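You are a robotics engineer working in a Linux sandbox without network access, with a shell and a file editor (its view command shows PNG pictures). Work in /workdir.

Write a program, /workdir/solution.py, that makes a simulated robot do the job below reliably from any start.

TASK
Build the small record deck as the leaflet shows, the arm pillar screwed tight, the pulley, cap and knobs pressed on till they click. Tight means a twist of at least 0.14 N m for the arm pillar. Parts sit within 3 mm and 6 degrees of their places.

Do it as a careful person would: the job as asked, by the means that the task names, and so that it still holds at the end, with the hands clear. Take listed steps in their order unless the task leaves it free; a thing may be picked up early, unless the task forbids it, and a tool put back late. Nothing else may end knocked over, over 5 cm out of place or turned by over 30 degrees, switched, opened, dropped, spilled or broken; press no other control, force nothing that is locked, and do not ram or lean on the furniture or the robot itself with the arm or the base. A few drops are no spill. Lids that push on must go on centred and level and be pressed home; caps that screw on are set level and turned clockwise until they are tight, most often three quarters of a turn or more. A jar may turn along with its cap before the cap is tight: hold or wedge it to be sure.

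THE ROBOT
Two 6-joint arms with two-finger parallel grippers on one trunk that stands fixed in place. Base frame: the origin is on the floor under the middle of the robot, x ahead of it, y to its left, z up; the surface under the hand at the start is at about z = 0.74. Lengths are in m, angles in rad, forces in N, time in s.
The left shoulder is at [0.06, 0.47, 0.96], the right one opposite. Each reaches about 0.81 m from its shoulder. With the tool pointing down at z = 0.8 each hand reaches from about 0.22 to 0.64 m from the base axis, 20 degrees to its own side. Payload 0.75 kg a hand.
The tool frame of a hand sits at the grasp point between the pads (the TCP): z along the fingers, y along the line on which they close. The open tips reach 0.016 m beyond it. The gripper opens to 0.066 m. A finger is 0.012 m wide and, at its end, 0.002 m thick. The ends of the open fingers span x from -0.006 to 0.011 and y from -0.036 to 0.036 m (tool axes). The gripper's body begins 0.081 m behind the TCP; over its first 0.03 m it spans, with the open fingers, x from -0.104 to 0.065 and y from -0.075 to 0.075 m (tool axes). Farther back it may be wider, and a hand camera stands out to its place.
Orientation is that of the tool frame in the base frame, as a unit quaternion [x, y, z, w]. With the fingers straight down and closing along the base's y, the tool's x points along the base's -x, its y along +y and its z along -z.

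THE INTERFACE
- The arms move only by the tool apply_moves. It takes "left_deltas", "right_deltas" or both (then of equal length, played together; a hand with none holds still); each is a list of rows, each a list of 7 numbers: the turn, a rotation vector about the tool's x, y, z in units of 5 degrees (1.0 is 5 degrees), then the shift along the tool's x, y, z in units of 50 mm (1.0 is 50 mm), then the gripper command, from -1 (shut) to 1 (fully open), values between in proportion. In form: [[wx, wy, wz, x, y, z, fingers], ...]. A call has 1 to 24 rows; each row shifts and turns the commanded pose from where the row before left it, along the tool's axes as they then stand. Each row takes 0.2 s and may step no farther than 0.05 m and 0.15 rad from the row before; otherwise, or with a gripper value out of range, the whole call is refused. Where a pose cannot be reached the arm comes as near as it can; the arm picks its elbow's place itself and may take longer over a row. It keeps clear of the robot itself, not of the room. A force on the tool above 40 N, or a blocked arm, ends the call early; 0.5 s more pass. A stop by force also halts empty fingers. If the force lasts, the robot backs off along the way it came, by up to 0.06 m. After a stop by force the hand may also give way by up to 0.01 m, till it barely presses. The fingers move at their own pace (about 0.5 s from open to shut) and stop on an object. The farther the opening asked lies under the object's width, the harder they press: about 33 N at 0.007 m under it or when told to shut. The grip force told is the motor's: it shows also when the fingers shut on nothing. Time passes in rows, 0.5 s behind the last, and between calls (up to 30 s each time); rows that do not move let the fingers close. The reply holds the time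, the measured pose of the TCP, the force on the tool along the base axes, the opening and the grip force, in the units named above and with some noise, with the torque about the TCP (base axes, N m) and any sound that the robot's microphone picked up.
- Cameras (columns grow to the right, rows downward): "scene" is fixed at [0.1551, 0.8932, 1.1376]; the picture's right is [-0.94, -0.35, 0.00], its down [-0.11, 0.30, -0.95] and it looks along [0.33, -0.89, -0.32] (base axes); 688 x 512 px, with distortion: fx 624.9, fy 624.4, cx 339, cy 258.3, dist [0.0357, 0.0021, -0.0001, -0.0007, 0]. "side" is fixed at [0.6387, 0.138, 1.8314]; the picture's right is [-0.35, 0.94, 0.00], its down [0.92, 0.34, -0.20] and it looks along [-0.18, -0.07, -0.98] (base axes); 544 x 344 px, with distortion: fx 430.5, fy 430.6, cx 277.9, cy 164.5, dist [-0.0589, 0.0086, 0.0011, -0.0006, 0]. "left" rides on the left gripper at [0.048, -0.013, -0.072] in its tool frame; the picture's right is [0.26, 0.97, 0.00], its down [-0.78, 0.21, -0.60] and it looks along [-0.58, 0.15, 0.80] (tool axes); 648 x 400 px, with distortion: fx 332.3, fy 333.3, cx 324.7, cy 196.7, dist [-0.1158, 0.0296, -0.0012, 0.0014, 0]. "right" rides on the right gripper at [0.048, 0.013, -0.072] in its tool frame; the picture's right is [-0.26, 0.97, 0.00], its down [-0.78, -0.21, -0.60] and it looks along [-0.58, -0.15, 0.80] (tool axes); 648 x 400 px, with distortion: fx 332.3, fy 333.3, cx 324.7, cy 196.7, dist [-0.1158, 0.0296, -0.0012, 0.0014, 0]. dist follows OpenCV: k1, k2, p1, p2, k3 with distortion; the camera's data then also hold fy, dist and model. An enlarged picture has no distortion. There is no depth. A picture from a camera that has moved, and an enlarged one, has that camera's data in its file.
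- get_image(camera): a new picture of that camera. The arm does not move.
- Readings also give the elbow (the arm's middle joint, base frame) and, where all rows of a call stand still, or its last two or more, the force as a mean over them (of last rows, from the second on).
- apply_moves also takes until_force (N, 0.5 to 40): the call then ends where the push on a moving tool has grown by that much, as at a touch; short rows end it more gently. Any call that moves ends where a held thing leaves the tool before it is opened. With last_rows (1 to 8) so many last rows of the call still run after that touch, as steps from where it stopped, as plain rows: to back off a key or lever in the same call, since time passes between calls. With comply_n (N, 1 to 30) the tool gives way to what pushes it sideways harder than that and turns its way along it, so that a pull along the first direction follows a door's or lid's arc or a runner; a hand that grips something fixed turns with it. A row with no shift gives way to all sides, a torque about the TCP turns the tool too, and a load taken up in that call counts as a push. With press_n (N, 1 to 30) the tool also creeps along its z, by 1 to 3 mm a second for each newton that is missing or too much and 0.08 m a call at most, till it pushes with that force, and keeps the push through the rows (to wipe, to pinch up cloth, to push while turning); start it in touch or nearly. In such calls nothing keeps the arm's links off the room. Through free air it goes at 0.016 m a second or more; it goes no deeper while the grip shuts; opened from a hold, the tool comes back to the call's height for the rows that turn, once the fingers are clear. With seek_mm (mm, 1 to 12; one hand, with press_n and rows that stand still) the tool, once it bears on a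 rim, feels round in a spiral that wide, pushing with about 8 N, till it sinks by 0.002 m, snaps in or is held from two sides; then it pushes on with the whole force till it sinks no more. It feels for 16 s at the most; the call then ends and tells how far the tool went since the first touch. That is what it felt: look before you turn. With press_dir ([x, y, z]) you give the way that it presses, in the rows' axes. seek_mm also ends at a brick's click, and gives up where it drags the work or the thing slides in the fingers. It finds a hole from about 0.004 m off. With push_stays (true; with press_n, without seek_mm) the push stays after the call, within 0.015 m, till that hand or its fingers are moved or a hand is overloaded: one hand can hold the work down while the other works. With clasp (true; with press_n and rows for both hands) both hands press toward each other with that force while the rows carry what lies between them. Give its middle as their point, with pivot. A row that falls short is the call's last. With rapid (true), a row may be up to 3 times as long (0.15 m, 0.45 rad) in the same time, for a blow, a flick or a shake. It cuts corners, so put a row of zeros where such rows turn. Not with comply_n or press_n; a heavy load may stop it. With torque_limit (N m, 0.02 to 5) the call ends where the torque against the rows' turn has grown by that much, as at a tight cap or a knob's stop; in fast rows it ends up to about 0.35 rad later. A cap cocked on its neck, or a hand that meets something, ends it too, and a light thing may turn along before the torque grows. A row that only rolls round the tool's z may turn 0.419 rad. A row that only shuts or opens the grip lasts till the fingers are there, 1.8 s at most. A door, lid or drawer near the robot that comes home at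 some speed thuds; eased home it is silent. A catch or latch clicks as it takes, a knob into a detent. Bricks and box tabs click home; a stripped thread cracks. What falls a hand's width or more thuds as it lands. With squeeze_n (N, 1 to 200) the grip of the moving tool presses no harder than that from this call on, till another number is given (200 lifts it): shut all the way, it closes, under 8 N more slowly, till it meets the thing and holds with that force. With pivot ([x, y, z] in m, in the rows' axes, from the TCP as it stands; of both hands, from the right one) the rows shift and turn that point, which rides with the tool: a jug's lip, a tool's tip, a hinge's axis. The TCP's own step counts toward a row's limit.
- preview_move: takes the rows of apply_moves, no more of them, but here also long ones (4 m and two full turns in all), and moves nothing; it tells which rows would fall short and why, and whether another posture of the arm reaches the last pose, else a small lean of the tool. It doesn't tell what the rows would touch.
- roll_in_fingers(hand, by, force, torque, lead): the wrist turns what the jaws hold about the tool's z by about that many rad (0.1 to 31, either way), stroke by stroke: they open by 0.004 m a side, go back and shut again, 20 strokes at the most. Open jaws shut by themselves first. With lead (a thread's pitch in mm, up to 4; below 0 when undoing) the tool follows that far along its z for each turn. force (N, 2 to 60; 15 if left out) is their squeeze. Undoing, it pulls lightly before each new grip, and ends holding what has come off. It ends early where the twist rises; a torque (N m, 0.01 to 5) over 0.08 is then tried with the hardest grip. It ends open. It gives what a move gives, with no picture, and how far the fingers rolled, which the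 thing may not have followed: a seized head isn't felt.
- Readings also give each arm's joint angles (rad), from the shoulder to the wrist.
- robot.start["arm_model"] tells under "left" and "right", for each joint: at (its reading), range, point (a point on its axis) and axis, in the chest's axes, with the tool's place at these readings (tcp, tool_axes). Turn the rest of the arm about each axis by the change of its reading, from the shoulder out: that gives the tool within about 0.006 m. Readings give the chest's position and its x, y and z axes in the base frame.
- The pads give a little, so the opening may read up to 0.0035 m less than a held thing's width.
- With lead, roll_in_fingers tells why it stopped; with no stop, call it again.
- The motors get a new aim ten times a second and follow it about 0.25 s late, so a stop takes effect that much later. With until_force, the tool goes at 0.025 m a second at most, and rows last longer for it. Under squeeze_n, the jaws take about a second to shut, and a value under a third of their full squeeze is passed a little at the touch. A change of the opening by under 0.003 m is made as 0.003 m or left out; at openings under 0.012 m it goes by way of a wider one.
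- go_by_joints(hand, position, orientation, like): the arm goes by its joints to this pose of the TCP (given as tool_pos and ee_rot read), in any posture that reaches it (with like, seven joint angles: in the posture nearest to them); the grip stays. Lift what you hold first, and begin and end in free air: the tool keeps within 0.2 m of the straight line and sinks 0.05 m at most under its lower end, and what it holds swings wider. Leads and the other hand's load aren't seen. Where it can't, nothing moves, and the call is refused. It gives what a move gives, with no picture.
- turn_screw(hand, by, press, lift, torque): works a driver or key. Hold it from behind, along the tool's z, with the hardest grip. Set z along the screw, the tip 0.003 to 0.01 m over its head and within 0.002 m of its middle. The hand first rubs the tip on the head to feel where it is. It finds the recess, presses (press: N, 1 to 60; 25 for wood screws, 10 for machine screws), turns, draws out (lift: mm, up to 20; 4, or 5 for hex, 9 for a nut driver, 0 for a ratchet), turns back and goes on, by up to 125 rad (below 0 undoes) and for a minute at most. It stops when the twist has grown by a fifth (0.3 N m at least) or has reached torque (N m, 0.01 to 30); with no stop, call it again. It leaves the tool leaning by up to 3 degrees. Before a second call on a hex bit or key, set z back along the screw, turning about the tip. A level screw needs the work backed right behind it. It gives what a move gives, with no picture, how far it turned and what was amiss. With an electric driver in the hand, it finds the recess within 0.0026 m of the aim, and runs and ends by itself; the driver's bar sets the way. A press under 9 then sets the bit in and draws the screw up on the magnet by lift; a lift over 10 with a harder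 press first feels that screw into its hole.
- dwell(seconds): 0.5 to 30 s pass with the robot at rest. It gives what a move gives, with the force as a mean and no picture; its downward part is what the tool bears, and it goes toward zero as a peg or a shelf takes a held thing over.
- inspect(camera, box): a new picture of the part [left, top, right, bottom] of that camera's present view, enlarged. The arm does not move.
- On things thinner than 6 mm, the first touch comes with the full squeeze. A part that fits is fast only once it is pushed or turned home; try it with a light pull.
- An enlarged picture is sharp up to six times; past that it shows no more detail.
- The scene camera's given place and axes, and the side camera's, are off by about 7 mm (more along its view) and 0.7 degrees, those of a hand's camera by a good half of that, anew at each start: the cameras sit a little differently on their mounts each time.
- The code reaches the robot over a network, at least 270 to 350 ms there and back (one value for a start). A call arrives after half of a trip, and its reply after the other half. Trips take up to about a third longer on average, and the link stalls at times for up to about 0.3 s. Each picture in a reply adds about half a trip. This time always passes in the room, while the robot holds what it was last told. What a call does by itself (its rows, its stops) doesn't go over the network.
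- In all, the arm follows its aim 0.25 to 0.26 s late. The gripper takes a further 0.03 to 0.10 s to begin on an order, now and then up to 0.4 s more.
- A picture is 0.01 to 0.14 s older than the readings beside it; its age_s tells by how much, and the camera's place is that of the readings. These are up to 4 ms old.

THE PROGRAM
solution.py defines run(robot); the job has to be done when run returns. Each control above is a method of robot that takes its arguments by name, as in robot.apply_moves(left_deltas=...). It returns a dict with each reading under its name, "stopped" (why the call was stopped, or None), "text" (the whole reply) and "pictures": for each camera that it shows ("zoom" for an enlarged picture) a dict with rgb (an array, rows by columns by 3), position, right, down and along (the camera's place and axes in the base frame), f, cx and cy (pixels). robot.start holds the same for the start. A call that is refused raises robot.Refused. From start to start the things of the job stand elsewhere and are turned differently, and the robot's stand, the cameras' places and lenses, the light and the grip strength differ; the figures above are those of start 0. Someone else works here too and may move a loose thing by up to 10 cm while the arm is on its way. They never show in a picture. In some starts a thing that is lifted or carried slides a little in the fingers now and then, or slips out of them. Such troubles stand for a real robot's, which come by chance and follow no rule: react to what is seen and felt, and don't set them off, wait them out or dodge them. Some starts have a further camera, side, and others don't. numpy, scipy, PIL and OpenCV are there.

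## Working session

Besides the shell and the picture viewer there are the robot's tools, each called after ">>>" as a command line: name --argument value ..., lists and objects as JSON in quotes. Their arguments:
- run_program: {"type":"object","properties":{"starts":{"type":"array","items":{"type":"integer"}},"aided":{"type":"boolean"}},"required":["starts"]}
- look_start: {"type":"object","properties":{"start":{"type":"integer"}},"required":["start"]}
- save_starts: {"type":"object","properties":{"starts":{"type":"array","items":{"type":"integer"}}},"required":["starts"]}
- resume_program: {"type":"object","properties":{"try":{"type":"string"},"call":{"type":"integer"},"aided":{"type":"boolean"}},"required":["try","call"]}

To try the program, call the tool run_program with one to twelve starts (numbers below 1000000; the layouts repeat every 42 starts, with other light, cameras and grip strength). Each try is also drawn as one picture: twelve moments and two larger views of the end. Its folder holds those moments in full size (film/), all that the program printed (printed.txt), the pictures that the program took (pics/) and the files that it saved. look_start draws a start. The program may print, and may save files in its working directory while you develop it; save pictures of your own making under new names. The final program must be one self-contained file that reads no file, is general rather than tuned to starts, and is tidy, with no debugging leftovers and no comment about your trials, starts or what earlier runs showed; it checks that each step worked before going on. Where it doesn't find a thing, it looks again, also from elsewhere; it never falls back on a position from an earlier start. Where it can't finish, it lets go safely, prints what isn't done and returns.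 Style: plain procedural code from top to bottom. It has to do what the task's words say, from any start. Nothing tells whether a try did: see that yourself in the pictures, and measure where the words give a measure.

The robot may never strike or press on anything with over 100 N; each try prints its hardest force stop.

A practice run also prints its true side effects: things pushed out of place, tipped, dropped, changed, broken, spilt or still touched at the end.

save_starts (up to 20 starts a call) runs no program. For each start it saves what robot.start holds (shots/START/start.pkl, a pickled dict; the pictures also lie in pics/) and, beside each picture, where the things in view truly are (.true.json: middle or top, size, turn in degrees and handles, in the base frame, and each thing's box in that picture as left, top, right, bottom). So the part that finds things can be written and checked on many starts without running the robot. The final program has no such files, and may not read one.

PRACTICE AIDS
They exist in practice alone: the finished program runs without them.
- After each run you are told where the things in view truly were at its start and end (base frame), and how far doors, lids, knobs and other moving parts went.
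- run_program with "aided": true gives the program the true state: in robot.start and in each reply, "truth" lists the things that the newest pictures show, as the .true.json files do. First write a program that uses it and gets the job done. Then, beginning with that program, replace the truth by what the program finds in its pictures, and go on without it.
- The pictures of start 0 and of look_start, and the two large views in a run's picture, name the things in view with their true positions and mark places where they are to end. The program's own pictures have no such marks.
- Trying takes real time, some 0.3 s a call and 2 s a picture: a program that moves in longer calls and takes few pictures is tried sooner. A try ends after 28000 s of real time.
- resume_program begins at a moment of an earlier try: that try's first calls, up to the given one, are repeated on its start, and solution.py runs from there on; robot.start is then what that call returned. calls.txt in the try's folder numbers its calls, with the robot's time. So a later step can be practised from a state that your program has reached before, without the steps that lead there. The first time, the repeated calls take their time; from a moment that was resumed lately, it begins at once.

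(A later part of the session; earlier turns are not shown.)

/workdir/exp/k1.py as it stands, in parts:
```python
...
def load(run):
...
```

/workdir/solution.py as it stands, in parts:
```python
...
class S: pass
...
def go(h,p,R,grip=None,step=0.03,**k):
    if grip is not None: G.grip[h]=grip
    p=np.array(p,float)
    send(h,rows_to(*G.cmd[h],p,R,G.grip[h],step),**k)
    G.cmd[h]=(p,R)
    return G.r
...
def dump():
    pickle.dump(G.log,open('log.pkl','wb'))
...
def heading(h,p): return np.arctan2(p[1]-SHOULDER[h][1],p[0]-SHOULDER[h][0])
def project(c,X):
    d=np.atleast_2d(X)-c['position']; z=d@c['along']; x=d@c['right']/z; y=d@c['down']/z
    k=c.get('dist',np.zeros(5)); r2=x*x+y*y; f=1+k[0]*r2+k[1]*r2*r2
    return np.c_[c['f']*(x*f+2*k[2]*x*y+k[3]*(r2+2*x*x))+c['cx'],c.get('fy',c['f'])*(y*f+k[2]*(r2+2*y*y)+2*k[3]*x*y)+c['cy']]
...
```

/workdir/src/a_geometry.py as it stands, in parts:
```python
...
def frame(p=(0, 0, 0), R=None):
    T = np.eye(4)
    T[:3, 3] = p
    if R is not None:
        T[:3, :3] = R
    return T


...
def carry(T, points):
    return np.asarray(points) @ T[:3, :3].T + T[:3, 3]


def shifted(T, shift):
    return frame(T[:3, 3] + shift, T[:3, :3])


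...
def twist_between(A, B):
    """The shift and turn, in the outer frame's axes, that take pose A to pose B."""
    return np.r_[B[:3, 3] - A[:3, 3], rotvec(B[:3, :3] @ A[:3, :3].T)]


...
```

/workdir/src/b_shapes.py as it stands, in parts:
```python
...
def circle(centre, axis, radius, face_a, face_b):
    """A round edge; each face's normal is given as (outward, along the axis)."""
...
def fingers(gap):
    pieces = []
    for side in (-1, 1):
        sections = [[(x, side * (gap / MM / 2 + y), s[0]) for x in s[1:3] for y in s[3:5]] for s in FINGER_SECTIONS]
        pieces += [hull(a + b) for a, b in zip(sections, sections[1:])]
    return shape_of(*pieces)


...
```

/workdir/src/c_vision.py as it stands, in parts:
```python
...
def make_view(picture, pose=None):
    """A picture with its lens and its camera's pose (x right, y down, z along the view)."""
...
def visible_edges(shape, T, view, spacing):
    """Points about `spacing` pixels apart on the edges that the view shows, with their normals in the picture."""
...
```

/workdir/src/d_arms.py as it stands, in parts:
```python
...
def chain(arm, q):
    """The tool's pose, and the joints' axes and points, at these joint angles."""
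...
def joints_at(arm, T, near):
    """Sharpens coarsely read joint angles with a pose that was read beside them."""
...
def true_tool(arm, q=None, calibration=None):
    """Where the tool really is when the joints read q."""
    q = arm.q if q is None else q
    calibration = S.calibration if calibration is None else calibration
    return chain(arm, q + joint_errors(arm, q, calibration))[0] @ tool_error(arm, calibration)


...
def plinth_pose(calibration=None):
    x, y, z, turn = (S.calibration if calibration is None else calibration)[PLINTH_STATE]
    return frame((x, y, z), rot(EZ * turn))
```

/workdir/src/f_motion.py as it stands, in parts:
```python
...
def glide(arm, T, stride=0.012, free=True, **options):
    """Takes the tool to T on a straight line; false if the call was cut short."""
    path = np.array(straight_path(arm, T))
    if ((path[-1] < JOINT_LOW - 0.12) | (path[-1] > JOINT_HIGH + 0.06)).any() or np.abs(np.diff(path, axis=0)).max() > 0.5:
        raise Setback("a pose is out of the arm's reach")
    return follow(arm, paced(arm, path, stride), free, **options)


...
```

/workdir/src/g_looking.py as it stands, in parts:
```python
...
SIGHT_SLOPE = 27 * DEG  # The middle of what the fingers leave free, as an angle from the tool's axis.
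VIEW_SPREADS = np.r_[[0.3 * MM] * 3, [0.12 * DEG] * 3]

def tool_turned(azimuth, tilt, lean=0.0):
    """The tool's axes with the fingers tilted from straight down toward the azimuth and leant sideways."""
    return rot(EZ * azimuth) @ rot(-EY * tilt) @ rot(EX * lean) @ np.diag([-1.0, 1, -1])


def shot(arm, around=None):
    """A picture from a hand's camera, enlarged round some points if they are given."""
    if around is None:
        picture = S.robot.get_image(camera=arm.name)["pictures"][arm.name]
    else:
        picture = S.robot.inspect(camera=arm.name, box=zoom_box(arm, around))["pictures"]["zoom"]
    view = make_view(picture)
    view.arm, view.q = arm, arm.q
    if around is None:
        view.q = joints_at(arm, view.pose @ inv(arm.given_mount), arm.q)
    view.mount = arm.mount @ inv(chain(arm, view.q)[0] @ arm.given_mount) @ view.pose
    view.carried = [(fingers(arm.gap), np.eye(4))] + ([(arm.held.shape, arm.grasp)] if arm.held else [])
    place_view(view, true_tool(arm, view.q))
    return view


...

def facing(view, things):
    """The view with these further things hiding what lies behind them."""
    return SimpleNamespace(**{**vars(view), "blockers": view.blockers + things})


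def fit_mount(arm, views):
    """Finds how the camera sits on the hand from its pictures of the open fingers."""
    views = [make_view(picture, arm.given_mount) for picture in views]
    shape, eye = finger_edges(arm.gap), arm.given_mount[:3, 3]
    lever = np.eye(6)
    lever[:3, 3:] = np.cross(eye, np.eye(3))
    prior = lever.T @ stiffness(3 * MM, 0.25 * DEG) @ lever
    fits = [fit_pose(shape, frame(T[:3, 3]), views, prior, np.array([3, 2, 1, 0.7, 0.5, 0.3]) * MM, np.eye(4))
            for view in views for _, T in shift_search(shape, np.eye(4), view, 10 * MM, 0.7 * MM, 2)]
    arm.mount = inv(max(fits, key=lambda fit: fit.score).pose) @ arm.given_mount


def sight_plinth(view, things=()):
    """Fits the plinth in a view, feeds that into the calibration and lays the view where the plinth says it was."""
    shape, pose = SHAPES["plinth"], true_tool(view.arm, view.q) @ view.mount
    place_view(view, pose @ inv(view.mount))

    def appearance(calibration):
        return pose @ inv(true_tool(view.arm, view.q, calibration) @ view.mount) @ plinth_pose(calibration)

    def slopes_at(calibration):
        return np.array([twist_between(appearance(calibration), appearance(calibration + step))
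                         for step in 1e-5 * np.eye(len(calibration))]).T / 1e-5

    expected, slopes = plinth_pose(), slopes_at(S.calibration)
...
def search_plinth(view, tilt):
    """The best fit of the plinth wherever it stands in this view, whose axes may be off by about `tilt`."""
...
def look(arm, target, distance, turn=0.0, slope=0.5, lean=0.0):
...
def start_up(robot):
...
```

View /workdir/tmp/a.png

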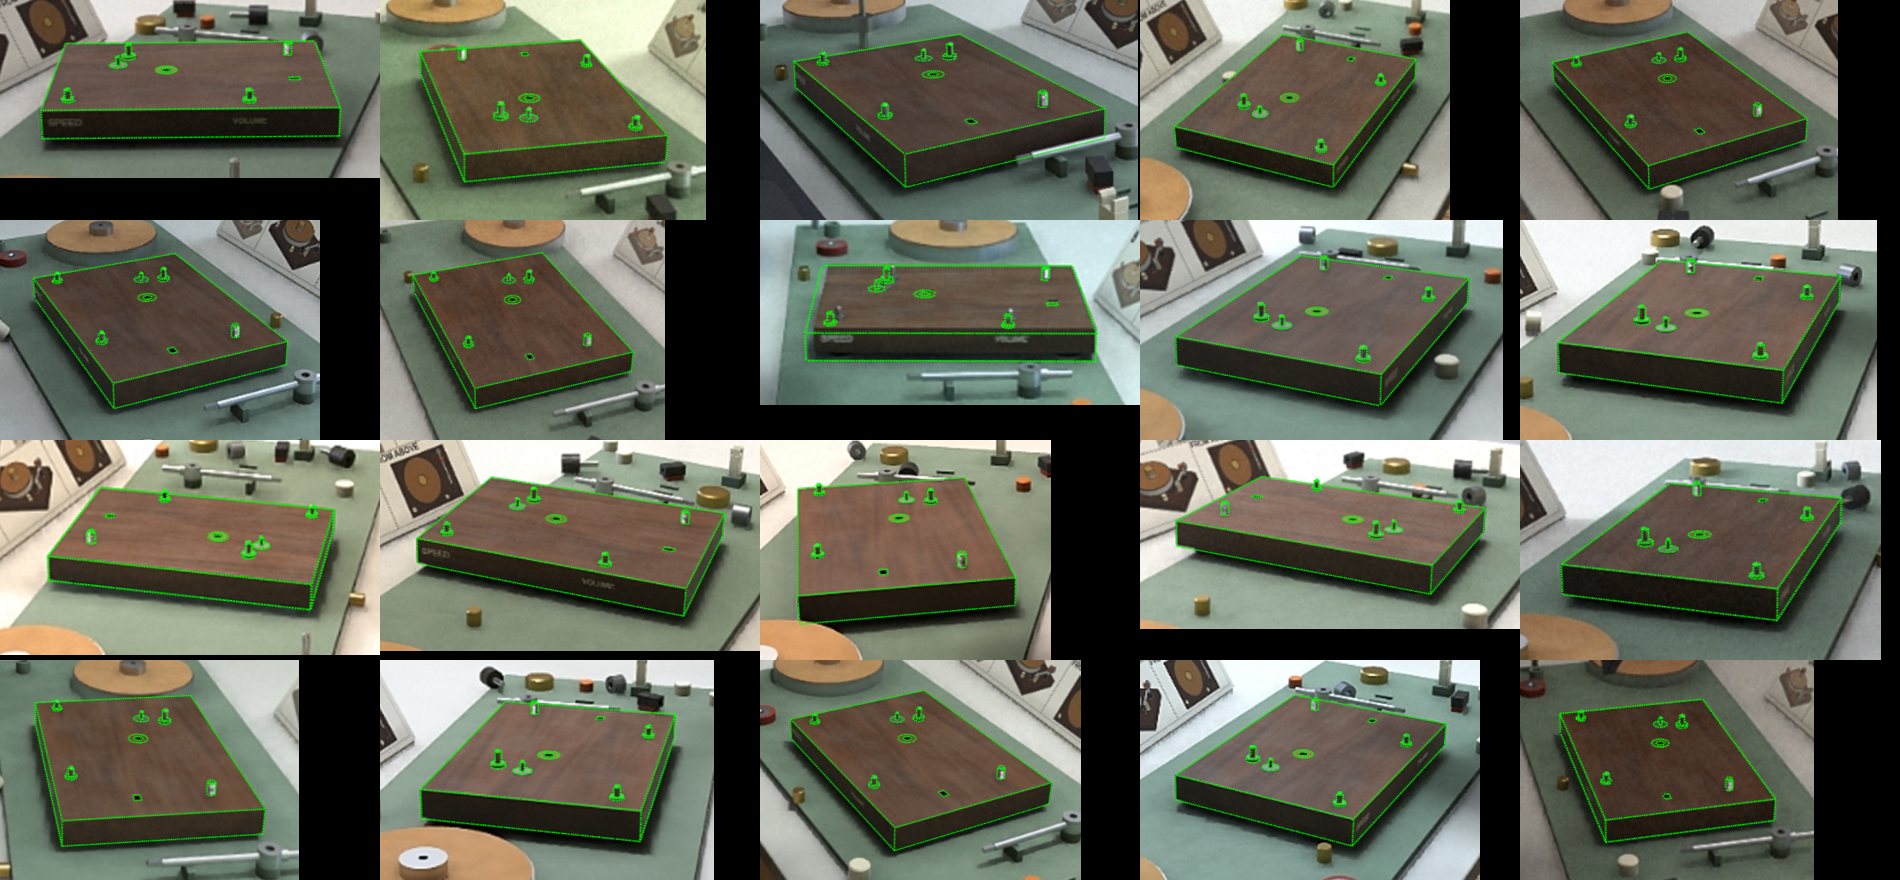

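```bash
cd /workdir && python3 - <<'E'
s=open('src/g_looking.py').read()
a=s.index('def shot('); b=s.index('def facing')
s=s[:a]+'''def shot(arm):
    """A picture from a hand's camera."""
    view = make_view(S.robot.get_image(camera=arm.name)["pictures"][arm.name])
    arm.q = joints_at(arm, view.pose @ inv(arm.given_mount), arm.q)
    view.arm, view.q, view.pan = arm, arm.q, np.eye(4)
    view.carried = [(fingers(arm.gap), np.eye(4))] + ([(arm.held.shape, arm.grasp)] if arm.held else [])
    place_view(view, true_tool(arm))
    return view


def close_up(view, points):
    """An enlarged picture round these points from where the view was just taken."""
    pixels, (rows, columns) = project(view, points)[0], view.rgb.shape[:2]
    share = np.clip((np.ptp(pixels, axis=0) / (columns, rows)).max() * 1.15 + 0.04, 0.25, 0.9)
    half = share * np.array([columns, rows]) / 2
    middle = np.clip((pixels.min(0) + pixels.max(0)) / 2, half, (columns, rows) - half)
    box = [int(value) for value in np.r_[middle - half, middle + half]]
    zoom = make_view(S.robot.inspect(camera=view.arm.name, box=box)["pictures"]["zoom"])
    zoom.arm, zoom.q, zoom.carried = view.arm, view.q, view.carried
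    zoom.pan = frame(R=(inv(chain(view.arm, view.q)[0] @ view.arm.given_mount) @ zoom.pose)[:3, :3])
    place_view(zoom, view.tool)
    return zoom


def place_view(view, tool):
    view.tool, view.pose = tool, tool @ view.arm.mount @ view.pan
    view.blockers = [(shape, tool @ T) for shape, T in view.carried]


'''+s[b:]
s=s.replace('''    views = [make_view(picture, arm.given_mount) for picture in views]
''','''    views = [SimpleNamespace(**{**vars(view), "pose": arm.given_mount, "blockers": []}) for view in views]
''')
s=s.replace('''    shape, pose = SHAPES["plinth"], true_tool(view.arm, view.q) @ view.mount
    place_view(view, pose @ inv(view.mount))
''','''    shape, tool = SHAPES["plinth"], true_tool(view.arm, view.q)
    place_view(view, tool)
''').replace("return pose @ inv(true_tool(view.arm, view.q, calibration) @ view.mount) @ plinth_pose(calibration)","return tool @ inv(true_tool(view.arm, view.q, calibration)) @ plinth_pose(calibration)")
s+='''

def calibrate():
    """Finds the plinth and, from many views of it, how far each arm's readings are off."""
    coarse = search_plinth(make_view(S.robot.start["pictures"]["scene"]), 0.012).pose
    S.calibration[PLINTH_STATE] = coarse[0, 3], coarse[1, 3], S.calibration[PLINTH_STATE][2], heading(coarse[:3, 0])
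    doubt, views = S.doubt, []
    for arm in S.arms[::-1]:
        own = []
        for distance, turn, slope, lean in CALIBRATION_VIEWS:
            view = look(arm, plinth_pose()[:3, 3], distance, turn, slope, lean)
            own += [view] if view else []
        fit_mount(arm, own)
        views += [(view, sight_plinth(view)) for view in own]
    S.doubt = doubt
    return [(view, sight_plinth(view)) for view, _ in views]


def find_board(views):
    height, found = plinth_pose()[2, 3] - PLINTH_TOP, []
    for x in np.arange(-0.09, 0.091, 0.015):
        for y in np.arange(-0.09, 0.091, 0.015):
            T = frame(plinth_pose()[:3, 3] * (1, 1, 0) + (x, y, height), rot(EZ * -np.pi / 2))
            found.append(T)
    return found
'''
s=s.replace('''VIEW_SPREADS =''','''CALIBRATION_VIEWS = ((0.3, 0, 0.6, 0), (0.27, -0.9, 0.5, 0.35), (0.24, -1.7, 0.3, 0.3), (0.22, 0, 0.95, 0),
                     (0.26, 0.9, 0.5, -0.35), (0.24, 1.7, 0.3, -0.3), (0.2, 0, 0.55, 0))
VIEW_SPREADS =''')
open('src/g_looking.py','w').write(s)
E
cat > src/y_dev.py <<'E'


# ================================================================ development hooks
import pickle, time, traceback
np.set_printoptions(precision=3,suppress=True,linewidth=220)
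U6=np.r_[[1000]*3,[57.3]*3]
DEV=SimpleNamespace(views=[],calls=[],notes=[],truth={},n=0)
NAMES={'deck plinth':'plinth','idler wheel':'idler','platter spindle':'spindle','deck platter':'platter','record weight':'weight','arm rest':'rest','tone arm':'arm','counterweight':'counterweight','headshell':'headshell','motor pulley':'pulley','arm pillar':'pillar','pivot cap':'cap','deck knob':'knob'}
class Spy:
    def __init__(s,r): s.r=r; s.start=r.start; s.Refused=r.Refused
    def __getattr__(s,name):
        def call(**k):
            r=getattr(s.r,name)(**k); DEV.n+=1
            DEV.calls.append((name,k,{a:b for a,b in r.items() if a!='pictures'}))
            if 'truth' in r: DEV.last_truth=r['truth']
            return r
        return call
def dev_draw(view,items,scale=1,crop=None):
    img=np.ascontiguousarray(view.rgb[:,:,::-1])
    if scale!=1: img=cv2.resize(img,None,fx=scale,fy=scale,interpolation=cv2.INTER_CUBIC)
    allp=[]
    for k,(shape,T) in enumerate(items):
        e,px,n,d=visible_edges(shape,T,view,4/scale)
        px=(px+0.5)*scale-0.5; allp.append(px)
        for p in px: cv2.circle(img,(int(p[0]*16),int(p[1]*16)),10,[(0,255,0),(255,0,255),(0,255,255),(255,255,0)][k%4],-1,cv2.LINE_AA,4)
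    return img
def dev_pack(v):
    d={k:x for k,x in vars(v).items() if k not in('levels','cache','arm','blockers','carried','rgb')}
    d['png']=cv2.imencode('.png',v.rgb)[1]; d['arm']=v.arm.name; d['gap']=v.arm.gap
    return d
def dev_dump(**more):
    pickle.dump(dict(views=[dev_pack(v) for v in DEV.views],calls=DEV.calls,notes=DEV.notes,cal=S.calibration,doubt=S.doubt,
        mounts={a.name:(a.mount,a.given_mount) for a in S.arms},**more),open('dev.pkl','wb'))
E
cat > exp/run_survey.py <<'E'
def run(robot):
    robot=Spy(robot); start_up(robot)
    truth=robot.start['truth']
    try:
        res=calibrate(); DEV.views+=[v for v,_ in res]
        print([ok for _,ok in res]); print(S.calibration*1000); print(np.sqrt(np.diag(S.doubt))*1000)
        print('plinth',[t for t in truth if t['name']=='deck plinth'][0])
        B=[t for t in truth if 'board' in t['name']][0]
        S.board=frame([*B['centre'][:2],0.75],rot(EZ*B['yaw']*DEG))
        for arm,side in ((S.arms[0],-1),(S.arms[1],1)):
            for x,y,d,turn,slope in ((0,-130,.27,0,.45),(200,-110,.27,0.5,.45),(350,-110,.27,-0.5,.5),(350,90,.27,0.5,.55),(200,90,.27,-0.5,.55),(0,140,.27,0,.3)):
                v=look(arm,carry(S.board,np.array([side*x,y,0])*MM),d,side*turn,slope)
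                if v: v.ok=sight_plinth(v); v.survey=True; DEV.views.append(v); print(arm.name,x,y,v.ok,twist_between(true_tool(arm),v.tool)*U6)
        if robot.start['right_tool_pos'][2]*1e4%3<1:
            arm=S.arms[1]; rng=np.random.default_rng(0)
            for k in range(4):
                P=plinth_pose()[:3,3]*(1,1,0)+(-0.05,-0.08,0.86); T=frame(P,tool_turned(heading(P-arm.shoulder)+rng.uniform(-.5,.5),rng.uniform(0.2,.6)))
                go(arm,T); print('go',twist_between(true_tool(arm),T)*U6)
                for j in range(6):
                    T=shifted(T,rng.normal(size=3)*(0.004 if j%2 else 0.001)); out=[]
                    for _ in range(3):
                        glide(arm,T,0.006); out.append(twist_between(true_tool(arm),T)[:3]*1000)
                    print(*out,arm.lag*1000)
    except Exception: traceback.print_exc()
    dev_dump(truth=truth); print('calls',DEV.n)
E
cat > mk <<'E'
#!/bin/bash
# mk [extra.py]: builds solution.py from the sources; with an argument adds the dev hooks and that file
cd /workdir
if [ -n "$1" ]; then cat src/[a-w]_*.py src/y_dev.py "$@" > solution.py; else cat src/[a-w]_*.py > solution.py; fi
python3 -m pyflakes solution.py 2>/dev/null | head; python3 -c "import ast;ast.parse(open('solution.py').read())"; wc -l solution.py
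E
chmod +x mk; ./mk exp/run_survey.py
```

```text
1034 solution.py
```

>>> run_program --starts '[0,1]' --aided true

```text
start 0: the program ran to its end; ended at 296 s after 131 calls; force stops 0; side effects: none; picture: runs/007_start0/film.png
truly, at the start (base frame, m): deck plinth middle [0.487, -0.008, 0.776], turned -160.0 degrees; idler wheel middle [0.307, 0.376, 0.754], turned -104.0 degrees; platter spindle middle [0.359, 0.247, 0.785], turned 160.0 degrees; deck platter middle [0.522, 0.313, 0.767], turned 60.0 degrees; record weight middle [0.622, -0.233, 0.758], turned 126.0 degrees; arm rest middle [0.434, -0.321, 0.776], turned -89.0 degrees; tone arm middle [0.515, -0.18, 0.77], turned -89.0 degrees; counterweight middle [0.407, -0.214, 0.762], turned -156.0 degrees; headshell middle [0.602, -0.306, 0.76], turned -69.0 degrees; motor pulley middle [0.361, 0.178, 0.757], turned 28.0 degrees; arm pillar middle [0.509, -0.295, 0.763], turned -171.0 degrees; pivot cap middle [0.557, -0.268, 0.757], turned 42.0 degrees; deck knob middle [0.346, -0.359, 0.758], turned -60.0 degrees; deck knob middle [0.326, -0.315, 0.758], turned 117.0 degrees; record deck parts board middle [0.475, 0.015, 0.756], turned -89.0 degrees
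truly, at the end (base frame, m): deck plinth middle [0.487, -0.008, 0.776], turned -160.0 degrees; idler wheel middle [0.307, 0.376, 0.754], turned -104.0 degrees; platter spindle middle [0.359, 0.247, 0.785], turned 160.0 degrees; deck platter middle [0.522, 0.313, 0.767], turned 60.0 degrees; record weight middle [0.622, -0.233, 0.758], turned 126.0 degrees; arm rest middle [0.434, -0.321, 0.776], turned -89.0 degrees; tone arm middle [0.515, -0.18, 0.77], turned -89.0 degrees; counterweight middle [0.407, -0.214, 0.762], turned -156.0 degrees; headshell middle [0.602, -0.306, 0.76], turned -69.0 degrees; motor pulley middle [0.361, 0.178, 0.757], turned 28.0 degrees; arm pillar middle [0.509, -0.295, 0.763], turned -171.0 degrees; pivot cap middle [0.557, -0.268, 0.757], turned 42.0 degrees; deck knob middle [0.346, -0.359, 0.758], turned -60.0 degrees; deck knob middle [0.326, -0.315, 0.758], turned 117.0 degrees; record deck parts board middle [0.475, 0.015, 0.756], turned -89.0 degrees; record deck leaflet middle [0.797, -0.016, 0.873], turned -99.0 degrees

[1.903 3.164 3.595] [4.102 2.326 1.362] [ 2.586  2.121 -0.53 ] [-2.728  9.013  0.752 -9.392 -3.714  1.656]
[4.64  2.926 3.919] [2.172 2.239 0.486] [5.509 2.459 1.537] [-0.294  7.999  6.314 -8.019 -4.786  3.344]
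[3.043 2.784 1.737] [4.03  4.437 3.988] [2.503 1.943 0.664] [ -1.459   9.914   9.443 -13.51   -7.079   6.504]
[ 1.93  -0.999 -1.108] [4.879 3.891 2.718] [ 1.51   2.089 -0.767] [ -2.367   9.129  -3.113 -11.691  -1.17    4.997]
go [ 5.023  4.935  4.707  0.983 -1.226  0.095]
[ 1.745  0.941 -0.672] [2.414 3.184 1.905] [1.729 4.477 2.769] [-4.36   7.966  3.542 -2.009 -7.692 -5.542]
[3.177 3.728 2.718] [2.981 3.007 2.631] [ 1.981  2.407 -0.441] [-1.999  7.837  2.067 -0.445 -4.978 -0.407]
[2.149 4.659 1.849] [1.043 0.423 0.905] [2.035 4.278 3.59 ] [-5.439 11.035  0.419  0.357 -0.245 -5.054]
[3.879 3.227 3.223] [ 1.314  1.18  -0.921] [4.32  5.379 5.063] [-2.817 11.486  7.033 -0.43  -3.982 -1.936]
[ 2.096  1.701 -0.363] [2.434 2.231 1.974] [3.242 5.168 2.57 ] [-4.076 10.789  2.251  0.457  2.102 -3.823]
[ 0.339  1.874 -0.606] [4.752 4.171 4.087] [2.505 1.412 0.449] [-1.585  7.688  3.545 -5.68  -5.498 -0.246]
go [ 2.384  2.59   1.128  0.626 -0.855  0.006]
[3.077 3.064 1.049] [4.459 2.145 3.582] [2.787 2.915 1.533] [-3.172  6.871  1.913 -8.033 -4.033  2.412]
[4.737 2.649 2.532] [1.651 2.442 0.427] [4.229 3.133 5.595] [-2.732  8.899  4.382 -6.213 -7.046 -0.136]
[5.084 4.088 1.428] [1.904 1.133 0.574] [2.655 4.851 5.115] [ -2.93    9.314   5.712 -11.673  -4.143   0.911]
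[3.814 1.373 1.179] [5.064 3.704 2.601] [2.952 1.174 0.937] [-0.39   7.679  5.223 -7.87  -1.623  1.354]
[2.04  1.473 1.669] [4.563 4.507 3.672] [ 1.215  0.373 -1.314] [-0.576  9.631  0.608 -8.011 -5.95   4.495]
[4.338 3.129 1.316] [2.781 3.453 3.694] [2.353 3.102 2.69 ] [-1.612  9.455  4.564 -6.466 -3.168  0.6  ]
go [ 2.085  1.604 -0.783  0.565 -0.423 -0.347]
[3.416 2.841 1.363] [2.407 1.323 1.09 ] [5.256 5.066 7.015] [-0.102  7.575  6.817 -5.264 -7.638  1.337]
[ 2.23   2.406 -0.5  ] [4.077 2.176 2.993] [2.426 1.991 2.791] [ -2.129  10.545   1.419   0.211 -10.064  -0.685]
[5.244 4.998 4.458] [2.86  3.427 0.963] [ 3.67   1.008 -0.137] [-1.202  9.209  0.825 -2.794  0.994  0.679]
[1.849 3.132 1.175] [1.54  1.582 1.509] [3.886 4.779 2.919] [-1.819  9.842  0.735 -9.032  2.173  1.129]
[3.178 2.199 1.805] [ 1.708  1.108 -0.95 ] [4.698 4.922 4.82 ] [-1.677  9.961  0.033 -8.854  1.61  -2.379]
[3.873 2.765 1.735] [1.71  1.915 0.146] [2.902 3.652 4.178] [-2.109  8.453  3.45  -5.823 -7.221 -4.466]
calls 131

start 1: the program ran to its end; ended at 252 s after 131 calls; force stops 0; side effects: none; picture: runs/007_start1/film.png
truly, at the start (base frame, m): deck plinth middle [0.489, 0.027, 0.776], turned 81.0 degrees; idler wheel middle [0.462, 0.237, 0.756], turned 170.0 degrees; platter spindle middle [0.348, 0.369, 0.785], turned -132.0 degrees; deck platter middle [0.517, 0.392, 0.767], turned -51.0 degrees; record weight middle [0.593, -0.319, 0.758], turned 2.0 degrees; arm rest middle [0.428, -0.315, 0.776], turned -90.0 degrees; tone arm middle [0.511, -0.175, 0.77], turned -90.0 degrees; counterweight middle [0.318, -0.298, 0.762], turned -134.0 degrees; headshell middle [0.505, -0.217, 0.76], turned -9.0 degrees; motor pulley middle [0.336, -0.065,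 0.757], turned -76.0 degrees; arm pillar middle [0.517, -0.297, 0.763], turned 99.0 degrees; pivot cap middle [0.591, -0.242, 0.757], turned 136.0 degrees; deck knob middle [0.368, -0.383, 0.751], turned -174.0 degrees; deck knob middle [0.397, -0.324, 0.758], turned -107.0 degrees; record deck parts board middle [0.473, 0.02, 0.756], turned -90.0 degrees
truly, at the end (base frame, m): deck plinth middle [0.489, 0.027, 0.776], turned 81.0 degrees; idler wheel middle [0.462, 0.237, 0.756], turned 170.0 degrees; platter spindle middle [0.348, 0.369, 0.785], turned -132.0 degrees; deck platter middle [0.517, 0.392, 0.767], turned -51.0 degrees; record weight middle [0.593, -0.319, 0.758], turned 2.0 degrees; arm rest middle [0.428, -0.315, 0.776], turned -90.0 degrees; tone arm middle [0.511, -0.175, 0.77], turned -90.0 degrees; counterweight middle [0.318, -0.298, 0.762], turned -134.0 degrees; headshell middle [0.505, -0.217, 0.76], turned -9.0 degrees; motor pulley middle [0.336, -0.065, 0.757], turned -76.0 degrees; arm pillar middle [0.517, -0.297, 0.763], turned 99.0 degrees; pivot cap middle [0.591, -0.242, 0.757], turned 136.0 degrees; deck knob middle [0.368, -0.383, 0.751], turned -174.0 degrees; deck knob middle [0.397, -0.324, 0.758], turned -107.0 degrees; record deck parts board middle [0.473, 0.02, 0.756], turned -90.0 degrees; record deck leaflet middle [0.8, -0.028, 0.873], turned -97.0 degrees
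5]
[0.876 0.174 3.845] [-0.535  0.259  0.077] [ 0.213 -0.507 -1.118] [-4.33  16.756 -3.904 -3.958 -3.947 -1.924]
[-0.583  0.025 -0.566] [ 1.74  -0.786 -0.004] [-0.434  1.247 -0.366] [ -2.958  15.233  -6.707 -10.825  -4.793   2.881]
[2.345 0.661 2.889] [-2.089  0.03  -1.623] [-1.526 -0.95  -1.219] [-4.397 20.017 -6.902 -3.028 -1.714 -0.367]
go [ 0.293  0.07  -3.856  0.007 -0.002 -0.346]
[-0.246  0.243 -0.781] [0.201 0.475 1.364] [ 0.636 -0.138  3.184] [-3.842 15.682  0.704 -1.653 -6.017 -4.652]
[-0.215  0.833  0.404] [-0.302  0.562 -0.605] [-0.803 -1.24  -1.442] [-5.721 14.805 -3.217 -1.859 -3.437 -9.623]
[ 0.412 -1.25  -1.127] [ 1.006 -0.647  0.587] [0.944 0.465 0.606] [-2.551 12.277  1.986 -3.089 -2.797 -2.353]
[-0.728  0.755  1.575] [-1.229 -1.243  0.047] [0.771 1.453 0.963] [-3.485 19.64  -2.985 -7.935  0.602 -2.137]
[ 0.816 -1.726 -3.608] [-0.829  0.076 -0.83 ] [ 0.032 -0.06  -0.976] [-4.082 11.49  -6.9   -3.798  3.802 -9.193]
[-0.038  1.205  2.059] [ 0.43  -0.172  0.832] [ 0.649 -0.442  0.344] [-4.436 12.735  2.467 -2.97  -5.583 -5.427]
go [ 0.13  -0.789  0.931  0.302 -0.208  0.177]
[ 0.203 -0.04  -0.531] [-0.825  1.189 -0.788] [-1.258 -0.531 -2.141] [-7.111 12.532 -7.865 -0.93   2.711 -6.553]
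[0.973 1.028 1.882] [0.583 0.308 0.665] [ 0.36  -1.191  0.057] [-4.546 13.024 -0.857 -1.604 -1.783 -0.84 ]
[-0.454  0.592 -1.833] [ 0.663 -1.44  -1.38 ] [-0.455  0.252  1.569] [-4.594 10.853 -2.072 -5.28  -2.144 -4.584]
[0.383 0.17  3.26 ] [-0.061 -0.032  0.021] [ 1.131 -0.264 -0.041] [-3.608 15.753 -0.52  -3.794 -2.362 -2.268]
[-0.066  0.117  0.375] [-0.371  0.39   0.153] [ 0.462 -0.575 -0.321] [-4.394 17.593 -3.226 -1.473  1.092 -6.662]
[ 0.326 -0.813 -0.669] [-0.019  0.633 -0.22 ] [0.342 1.295 0.953] [-3.819 13.845  0.634 -5.485 -0.277 -3.848]
go [-0.304 -1.204 -3.751 -0.225  0.183 -0.194]
[-0.139 -0.158  0.385] [-0.538 -0.279  0.381] [-0.433 -0.067  0.481] [-2.416 14.518 -5.881 -7.446  2.488 -2.   ]
[-1.012  0.838 -0.794] [-0.271 -0.362 -0.926] [ 0.146 -0.828 -1.098] [-3.046  9.779 -5.238 -4.365 -0.539  2.74 ]
[-0.362  1.147  2.315] [ 0.842 -0.076  0.054] [-0.001 -0.343  1.003] [-4.155 15.374 -4.56  -1.169  0.046 -7.515]
[-0.784  1.055 -2.575] [ 0.425 -1.006  0.348] [ 0.455 -1.427  1.563] [-0.718 14.999 -5.212 -7.2   -3.692 -1.542]
[0.802 1.865 2.275] [-0.544  0.701  0.005] [-0.35 -0.99 -0.02] [-4.085 18.322 -4.479 -5.978 -5.528 -1.945]
[ 1.941 -0.759  0.404] [ 0.159 -0.014 -0.522] [ 0.209  0.811 -1.613] [-0.887 12.021  0.272 -6.606 -1.608 -0.233]
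calls 131
```

```bash
cd /workdir && head -30 runs/007_start0/printed.txt; head -24 runs/007_start1/printed.txt; python3 -c "
import pickle
D=pickle.load(open('runs/007_start1/dev.pkl','rb'))
for n,k,r in D['calls'][-8:]: print(n,len(k.get('right_deltas',[])),r['t'],r['right_joint angles'],r['right_tool_pos'])
print(D['calls'][-1][2]['text'][:1500])"
```

```text
solution.py:889: RuntimeWarning: covariance is not symmetric positive-semidefinite.
  draws = np.random.default_rng(0).multivariate_normal(np.zeros(6), spread, int(min(60, reach / (0.6 * MM))))
[True, True, False, True, False, False, True, True, True, True, False, True, True, True]
[   71.303  -273.472   262.764  -125.187  -252.882   120.333    56.092    73.031  -144.938   155.334   -37.951     5.559   -29.006   -25.347   -64.316   112.666    73.575   -29.144   105.708   -64.666    28.077
    72.195   -80.347   -69.882   -14.941   -18.268   -80.009   -11.986    10.53     17.978    11.93     53.891    43.899     0.491   466.516     4.314   794.341 -2878.134]
[24.244 94.844 83.568 41.439 76.544 47.288 21.226 21.983 40.729 46.665 22.048  2.531  8.431  4.982 21.922 23.761  6.206 16.649 21.56  27.041 19.163 24.229 21.777 14.48   7.051  6.049 19.985  6.661  3.403  4.947  3.607
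 19.02   9.939  5.224  4.375  2.547  6.291 23.803]
plinth {'name': 'deck plinth', 'centre': [0.487, -0.008, 0.776], 'size': [0.28, 0.2, 0.052], 'yaw': -160.0, 'tilt': 0, 'foot_top_z': [0.75, 0.802]}
left 0 -130 False [0. 0. 0. 0. 0. 0.]
left 200 -110 False [0. 0. 0. 0. 0. 0.]
left 350 -110 False [0. 0. 0. 0. 0. 0.]
left 350 90 False [0. 0. 0. 0. 0. 0.]
left 200 90 False [0. 0. 0. 0. 0. 0.]
left 0 140 False [0. 0. 0. 0. 0. 0.]
right 0 -130 False [0. 0. 0. 0. 0. 0.]
right 200 -110 False [0. 0. 0. 0. 0. 0.]
right 350 -110 False [0. 0. 0. 0. 0. 0.]
right 350 90 False [0. 0. 0. 0. 0. 0.]
right 200 90 False [0. 0. 0. 0. 0. 0.]
right 0 140 False [0. 0. 0. 0. 0. 0.]
go [ 4.458  4.284  2.819  0.773 -0.814 -0.034]
[ 3.721  0.205 -0.644] [2.763 4.692 3.55 ] [3.516 3.255 1.571] [-2.088  8.253  0.738 -3.759  0.653 -3.511]
[2.868 3.887 1.572] [2.98  1.254 1.915] [4.165 3.365 3.496] [-4.754 10.557  2.12   2.212 -0.486 -8.973]
[1.903 3.164 3.595] [4.102 2.326 1.362] [ 2.586  2.121 -0.53 ] [-2.728  9.013  0.752 -9.392 -3.714  1.656]
[4.64  2.926 3.919] [2.172 2.239 0.486] [5.509 2.459 1.537] [-0.294  7.999  6.314 -8.019 -4.786  3.344]
[3.043 2.784 1.737] [4.03  4.437 3.988] [2.503 1.943 0.664] [ -1.459   9.914   9.443 -13.51   -7.079   6.504]
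[ 1.93  -0.999 -1.108] [4.879 3.891 2.718] [ 1.51   2.089 -0.767] [ -2.367   9.129  -3.113 -11.691  -1.17    4.997]
go [ 5.023  4.935  4.707  0.983 -1.226  0.095]
[ 1.745  0.941 -0.672] [2.414 3.184 1.905] [1.729 4.477 2.769] [-4.36   7.966  3.542 -2.009 -7.692 -5.542]
[3.177 3.728 2.718] [2.981 3.007 2.631] [ 1.981  2.407 -0.441] [-1.999  7.837  2.067 -0.445 -4.978 -0.407]
solution.py:886: RuntimeWarning: invalid value encountered in sqrt
  reach = np.sqrt(np.trace(spread[:3, :3]) + np.trace(spread[3:, 3:]) * (corners ** 2).sum(1).mean() / 2)
solution.py:889: RuntimeWarning: covariance is not symmetric positive-semidefinite.
  draws = np.random.default_rng(0).multivariate_normal(np.zeros(6), spread, int(min(60, reach / (0.6 * MM))))
[True, False, False, False, False, False, False, True, False, False, False, False, False, False]
[ -33.948    3.286   -1.001    9.001  -18.385  -42.14     0.662   -0.172    0.001   -0.077   -0.      -0.168   -0.154    0.041   -0.465    0.345   -0.181   30.152   -4.638   -5.486  -28.512   -8.33    25.801   -1.009
   -0.951    0.004   -0.035    0.      -0.272    0.178   -0.109    0.806    0.617    0.108  485.275   16.382  785.465 1443.686]
solution.py:1015: RuntimeWarning: invalid value encountered in sqrt
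  print([ok for _,ok in res]); print(S.calibration*1000); print(np.sqrt(np.diag(S.doubt))*1000)
[ 7.368  9.69  12.98   8.823 20.664 44.823  5.539  5.86   6.     5.995  6.     1.494  1.495  1.481  5.209  5.209  5.228 12.396  9.933 13.15   7.177    nan 32.852  5.48   5.868  6.     5.995  6.     1.491  1.497  1.482
  5.217  5.197  5.227    nan    nan  2.713    nan]
plinth {'name': 'deck plinth', 'centre': [0.489, 0.027, 0.776], 'size': [0.28, 0.2, 0.052], 'yaw': 81.0, 'tilt': 0, 'foot_top_z': [0.75, 0.802]}
left 0 -130 False [0. 0. 0. 0. 0. 0.]
left 200 -110 False [0. 0. 0. 0. 0. 0.]
left 350 -110 False [0. 0. 0. 0. 0. 0.]
left 350 90 False [0. 0. 0. 0. 0. 0.]
left 200 90 False [0. 0. 0. 0. 0. 0.]
left 0 140 False [0. 0. 0. 0. 0. 0.]
right 0 -130 False [0. 0. 0. 0. 0. 0.]
right 200 -110 False [0. 0. 0. 0. 0. 0.]
right 350 -110 False [0. 0. 0. 0. 0. 0.]
right 350 90 False [0. 0. 0. 0. 0. 0.]
right 200 90 False [0. 0. 0. 0. 0. 0.]
right 0 140 False [0. 0. 0. 0. 0. 0.]
apply_moves 5 241.3 [0.812, 0.651, 0.0, 1.304, -0.012, 0.934, 0.113] [0.445, -0.0668, 0.8566]
apply_moves 1 242.4 [0.812, 0.653, 0.0, 1.309, -0.009, 0.925, 0.101] [0.445, -0.0664, 0.8554]
apply_moves 5 244.2 [0.803, 0.651, 0.0, 1.312, -0.002, 0.93, 0.098] [0.4463, -0.071, 0.8541]
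apply_moves 5 246.1 [0.805, 0.651, 0.0, 1.307, -0.01, 0.929, 0.096] [0.4477, -0.0699, 0.8563]
apply_moves 1 247.2 [0.806, 0.649, 0.0, 1.311, -0.009, 0.92, 0.096] [0.4476, -0.0682, 0.8563]
apply_moves 6 249.3 [0.803, 0.649, 0.0, 1.281, -0.005, 0.96, 0.091] [0.449, -0.0681, 0.8639]
apply_moves 5 251.1 [0.799, 0.644, 0.0, 1.29, -0.003, 0.946, 0.086] [0.4508, -0.0689, 0.8648]
apply_moves 1 252.2 [0.799, 0.644, 0.0, 1.285, -0.005, 0.956, 0.091] [0.4507, -0.0697, 0.8659]
t: 252.2
left_tool_pos: [0.3314, 0.4719, 1.154]
left_ee_rot: [0.0, 0.983, 0.003, 0.182]
left_ft_force: [0.1, 0.1, 0.1]
left_moment: [0.01, 0.06, -0.03]
left_finger_gap: 0.0659
left_grip_force: 0.1
left_joint angles: [-0.003, -0.485, 0.0, 1.761, -0.005, 1.499, -0.003]
left_elbow: [-0.0271, 0.47, 1.2529]
right_tool_pos: [0.4507, -0.0697, 0.8659]
right_ee_rot: [-0.344, 0.93, 0.053, 0.117]
right_ft_force: [-4.8, -4.8, 0.1]
right_moment: [0.03, 0.0, -0.04]
right_finger_gap: 0.0659
right_grip_force: 0.0
right_joint angles: [0.799, 0.644, 0.0, 1.285, -0.005, 0.956, 0.091]
right_elbow: [0.2192, -0.307, 1.164]
right joints allow a turn about the tool's z of: [2.967, -3.142]
chest position: [0.0001, 0.0001, 0.96]
chest axes: [[1.0, 0.0, 0.0], [0.0, 1.0, 0.0], [0.0, 0.0, 1.0]]
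```

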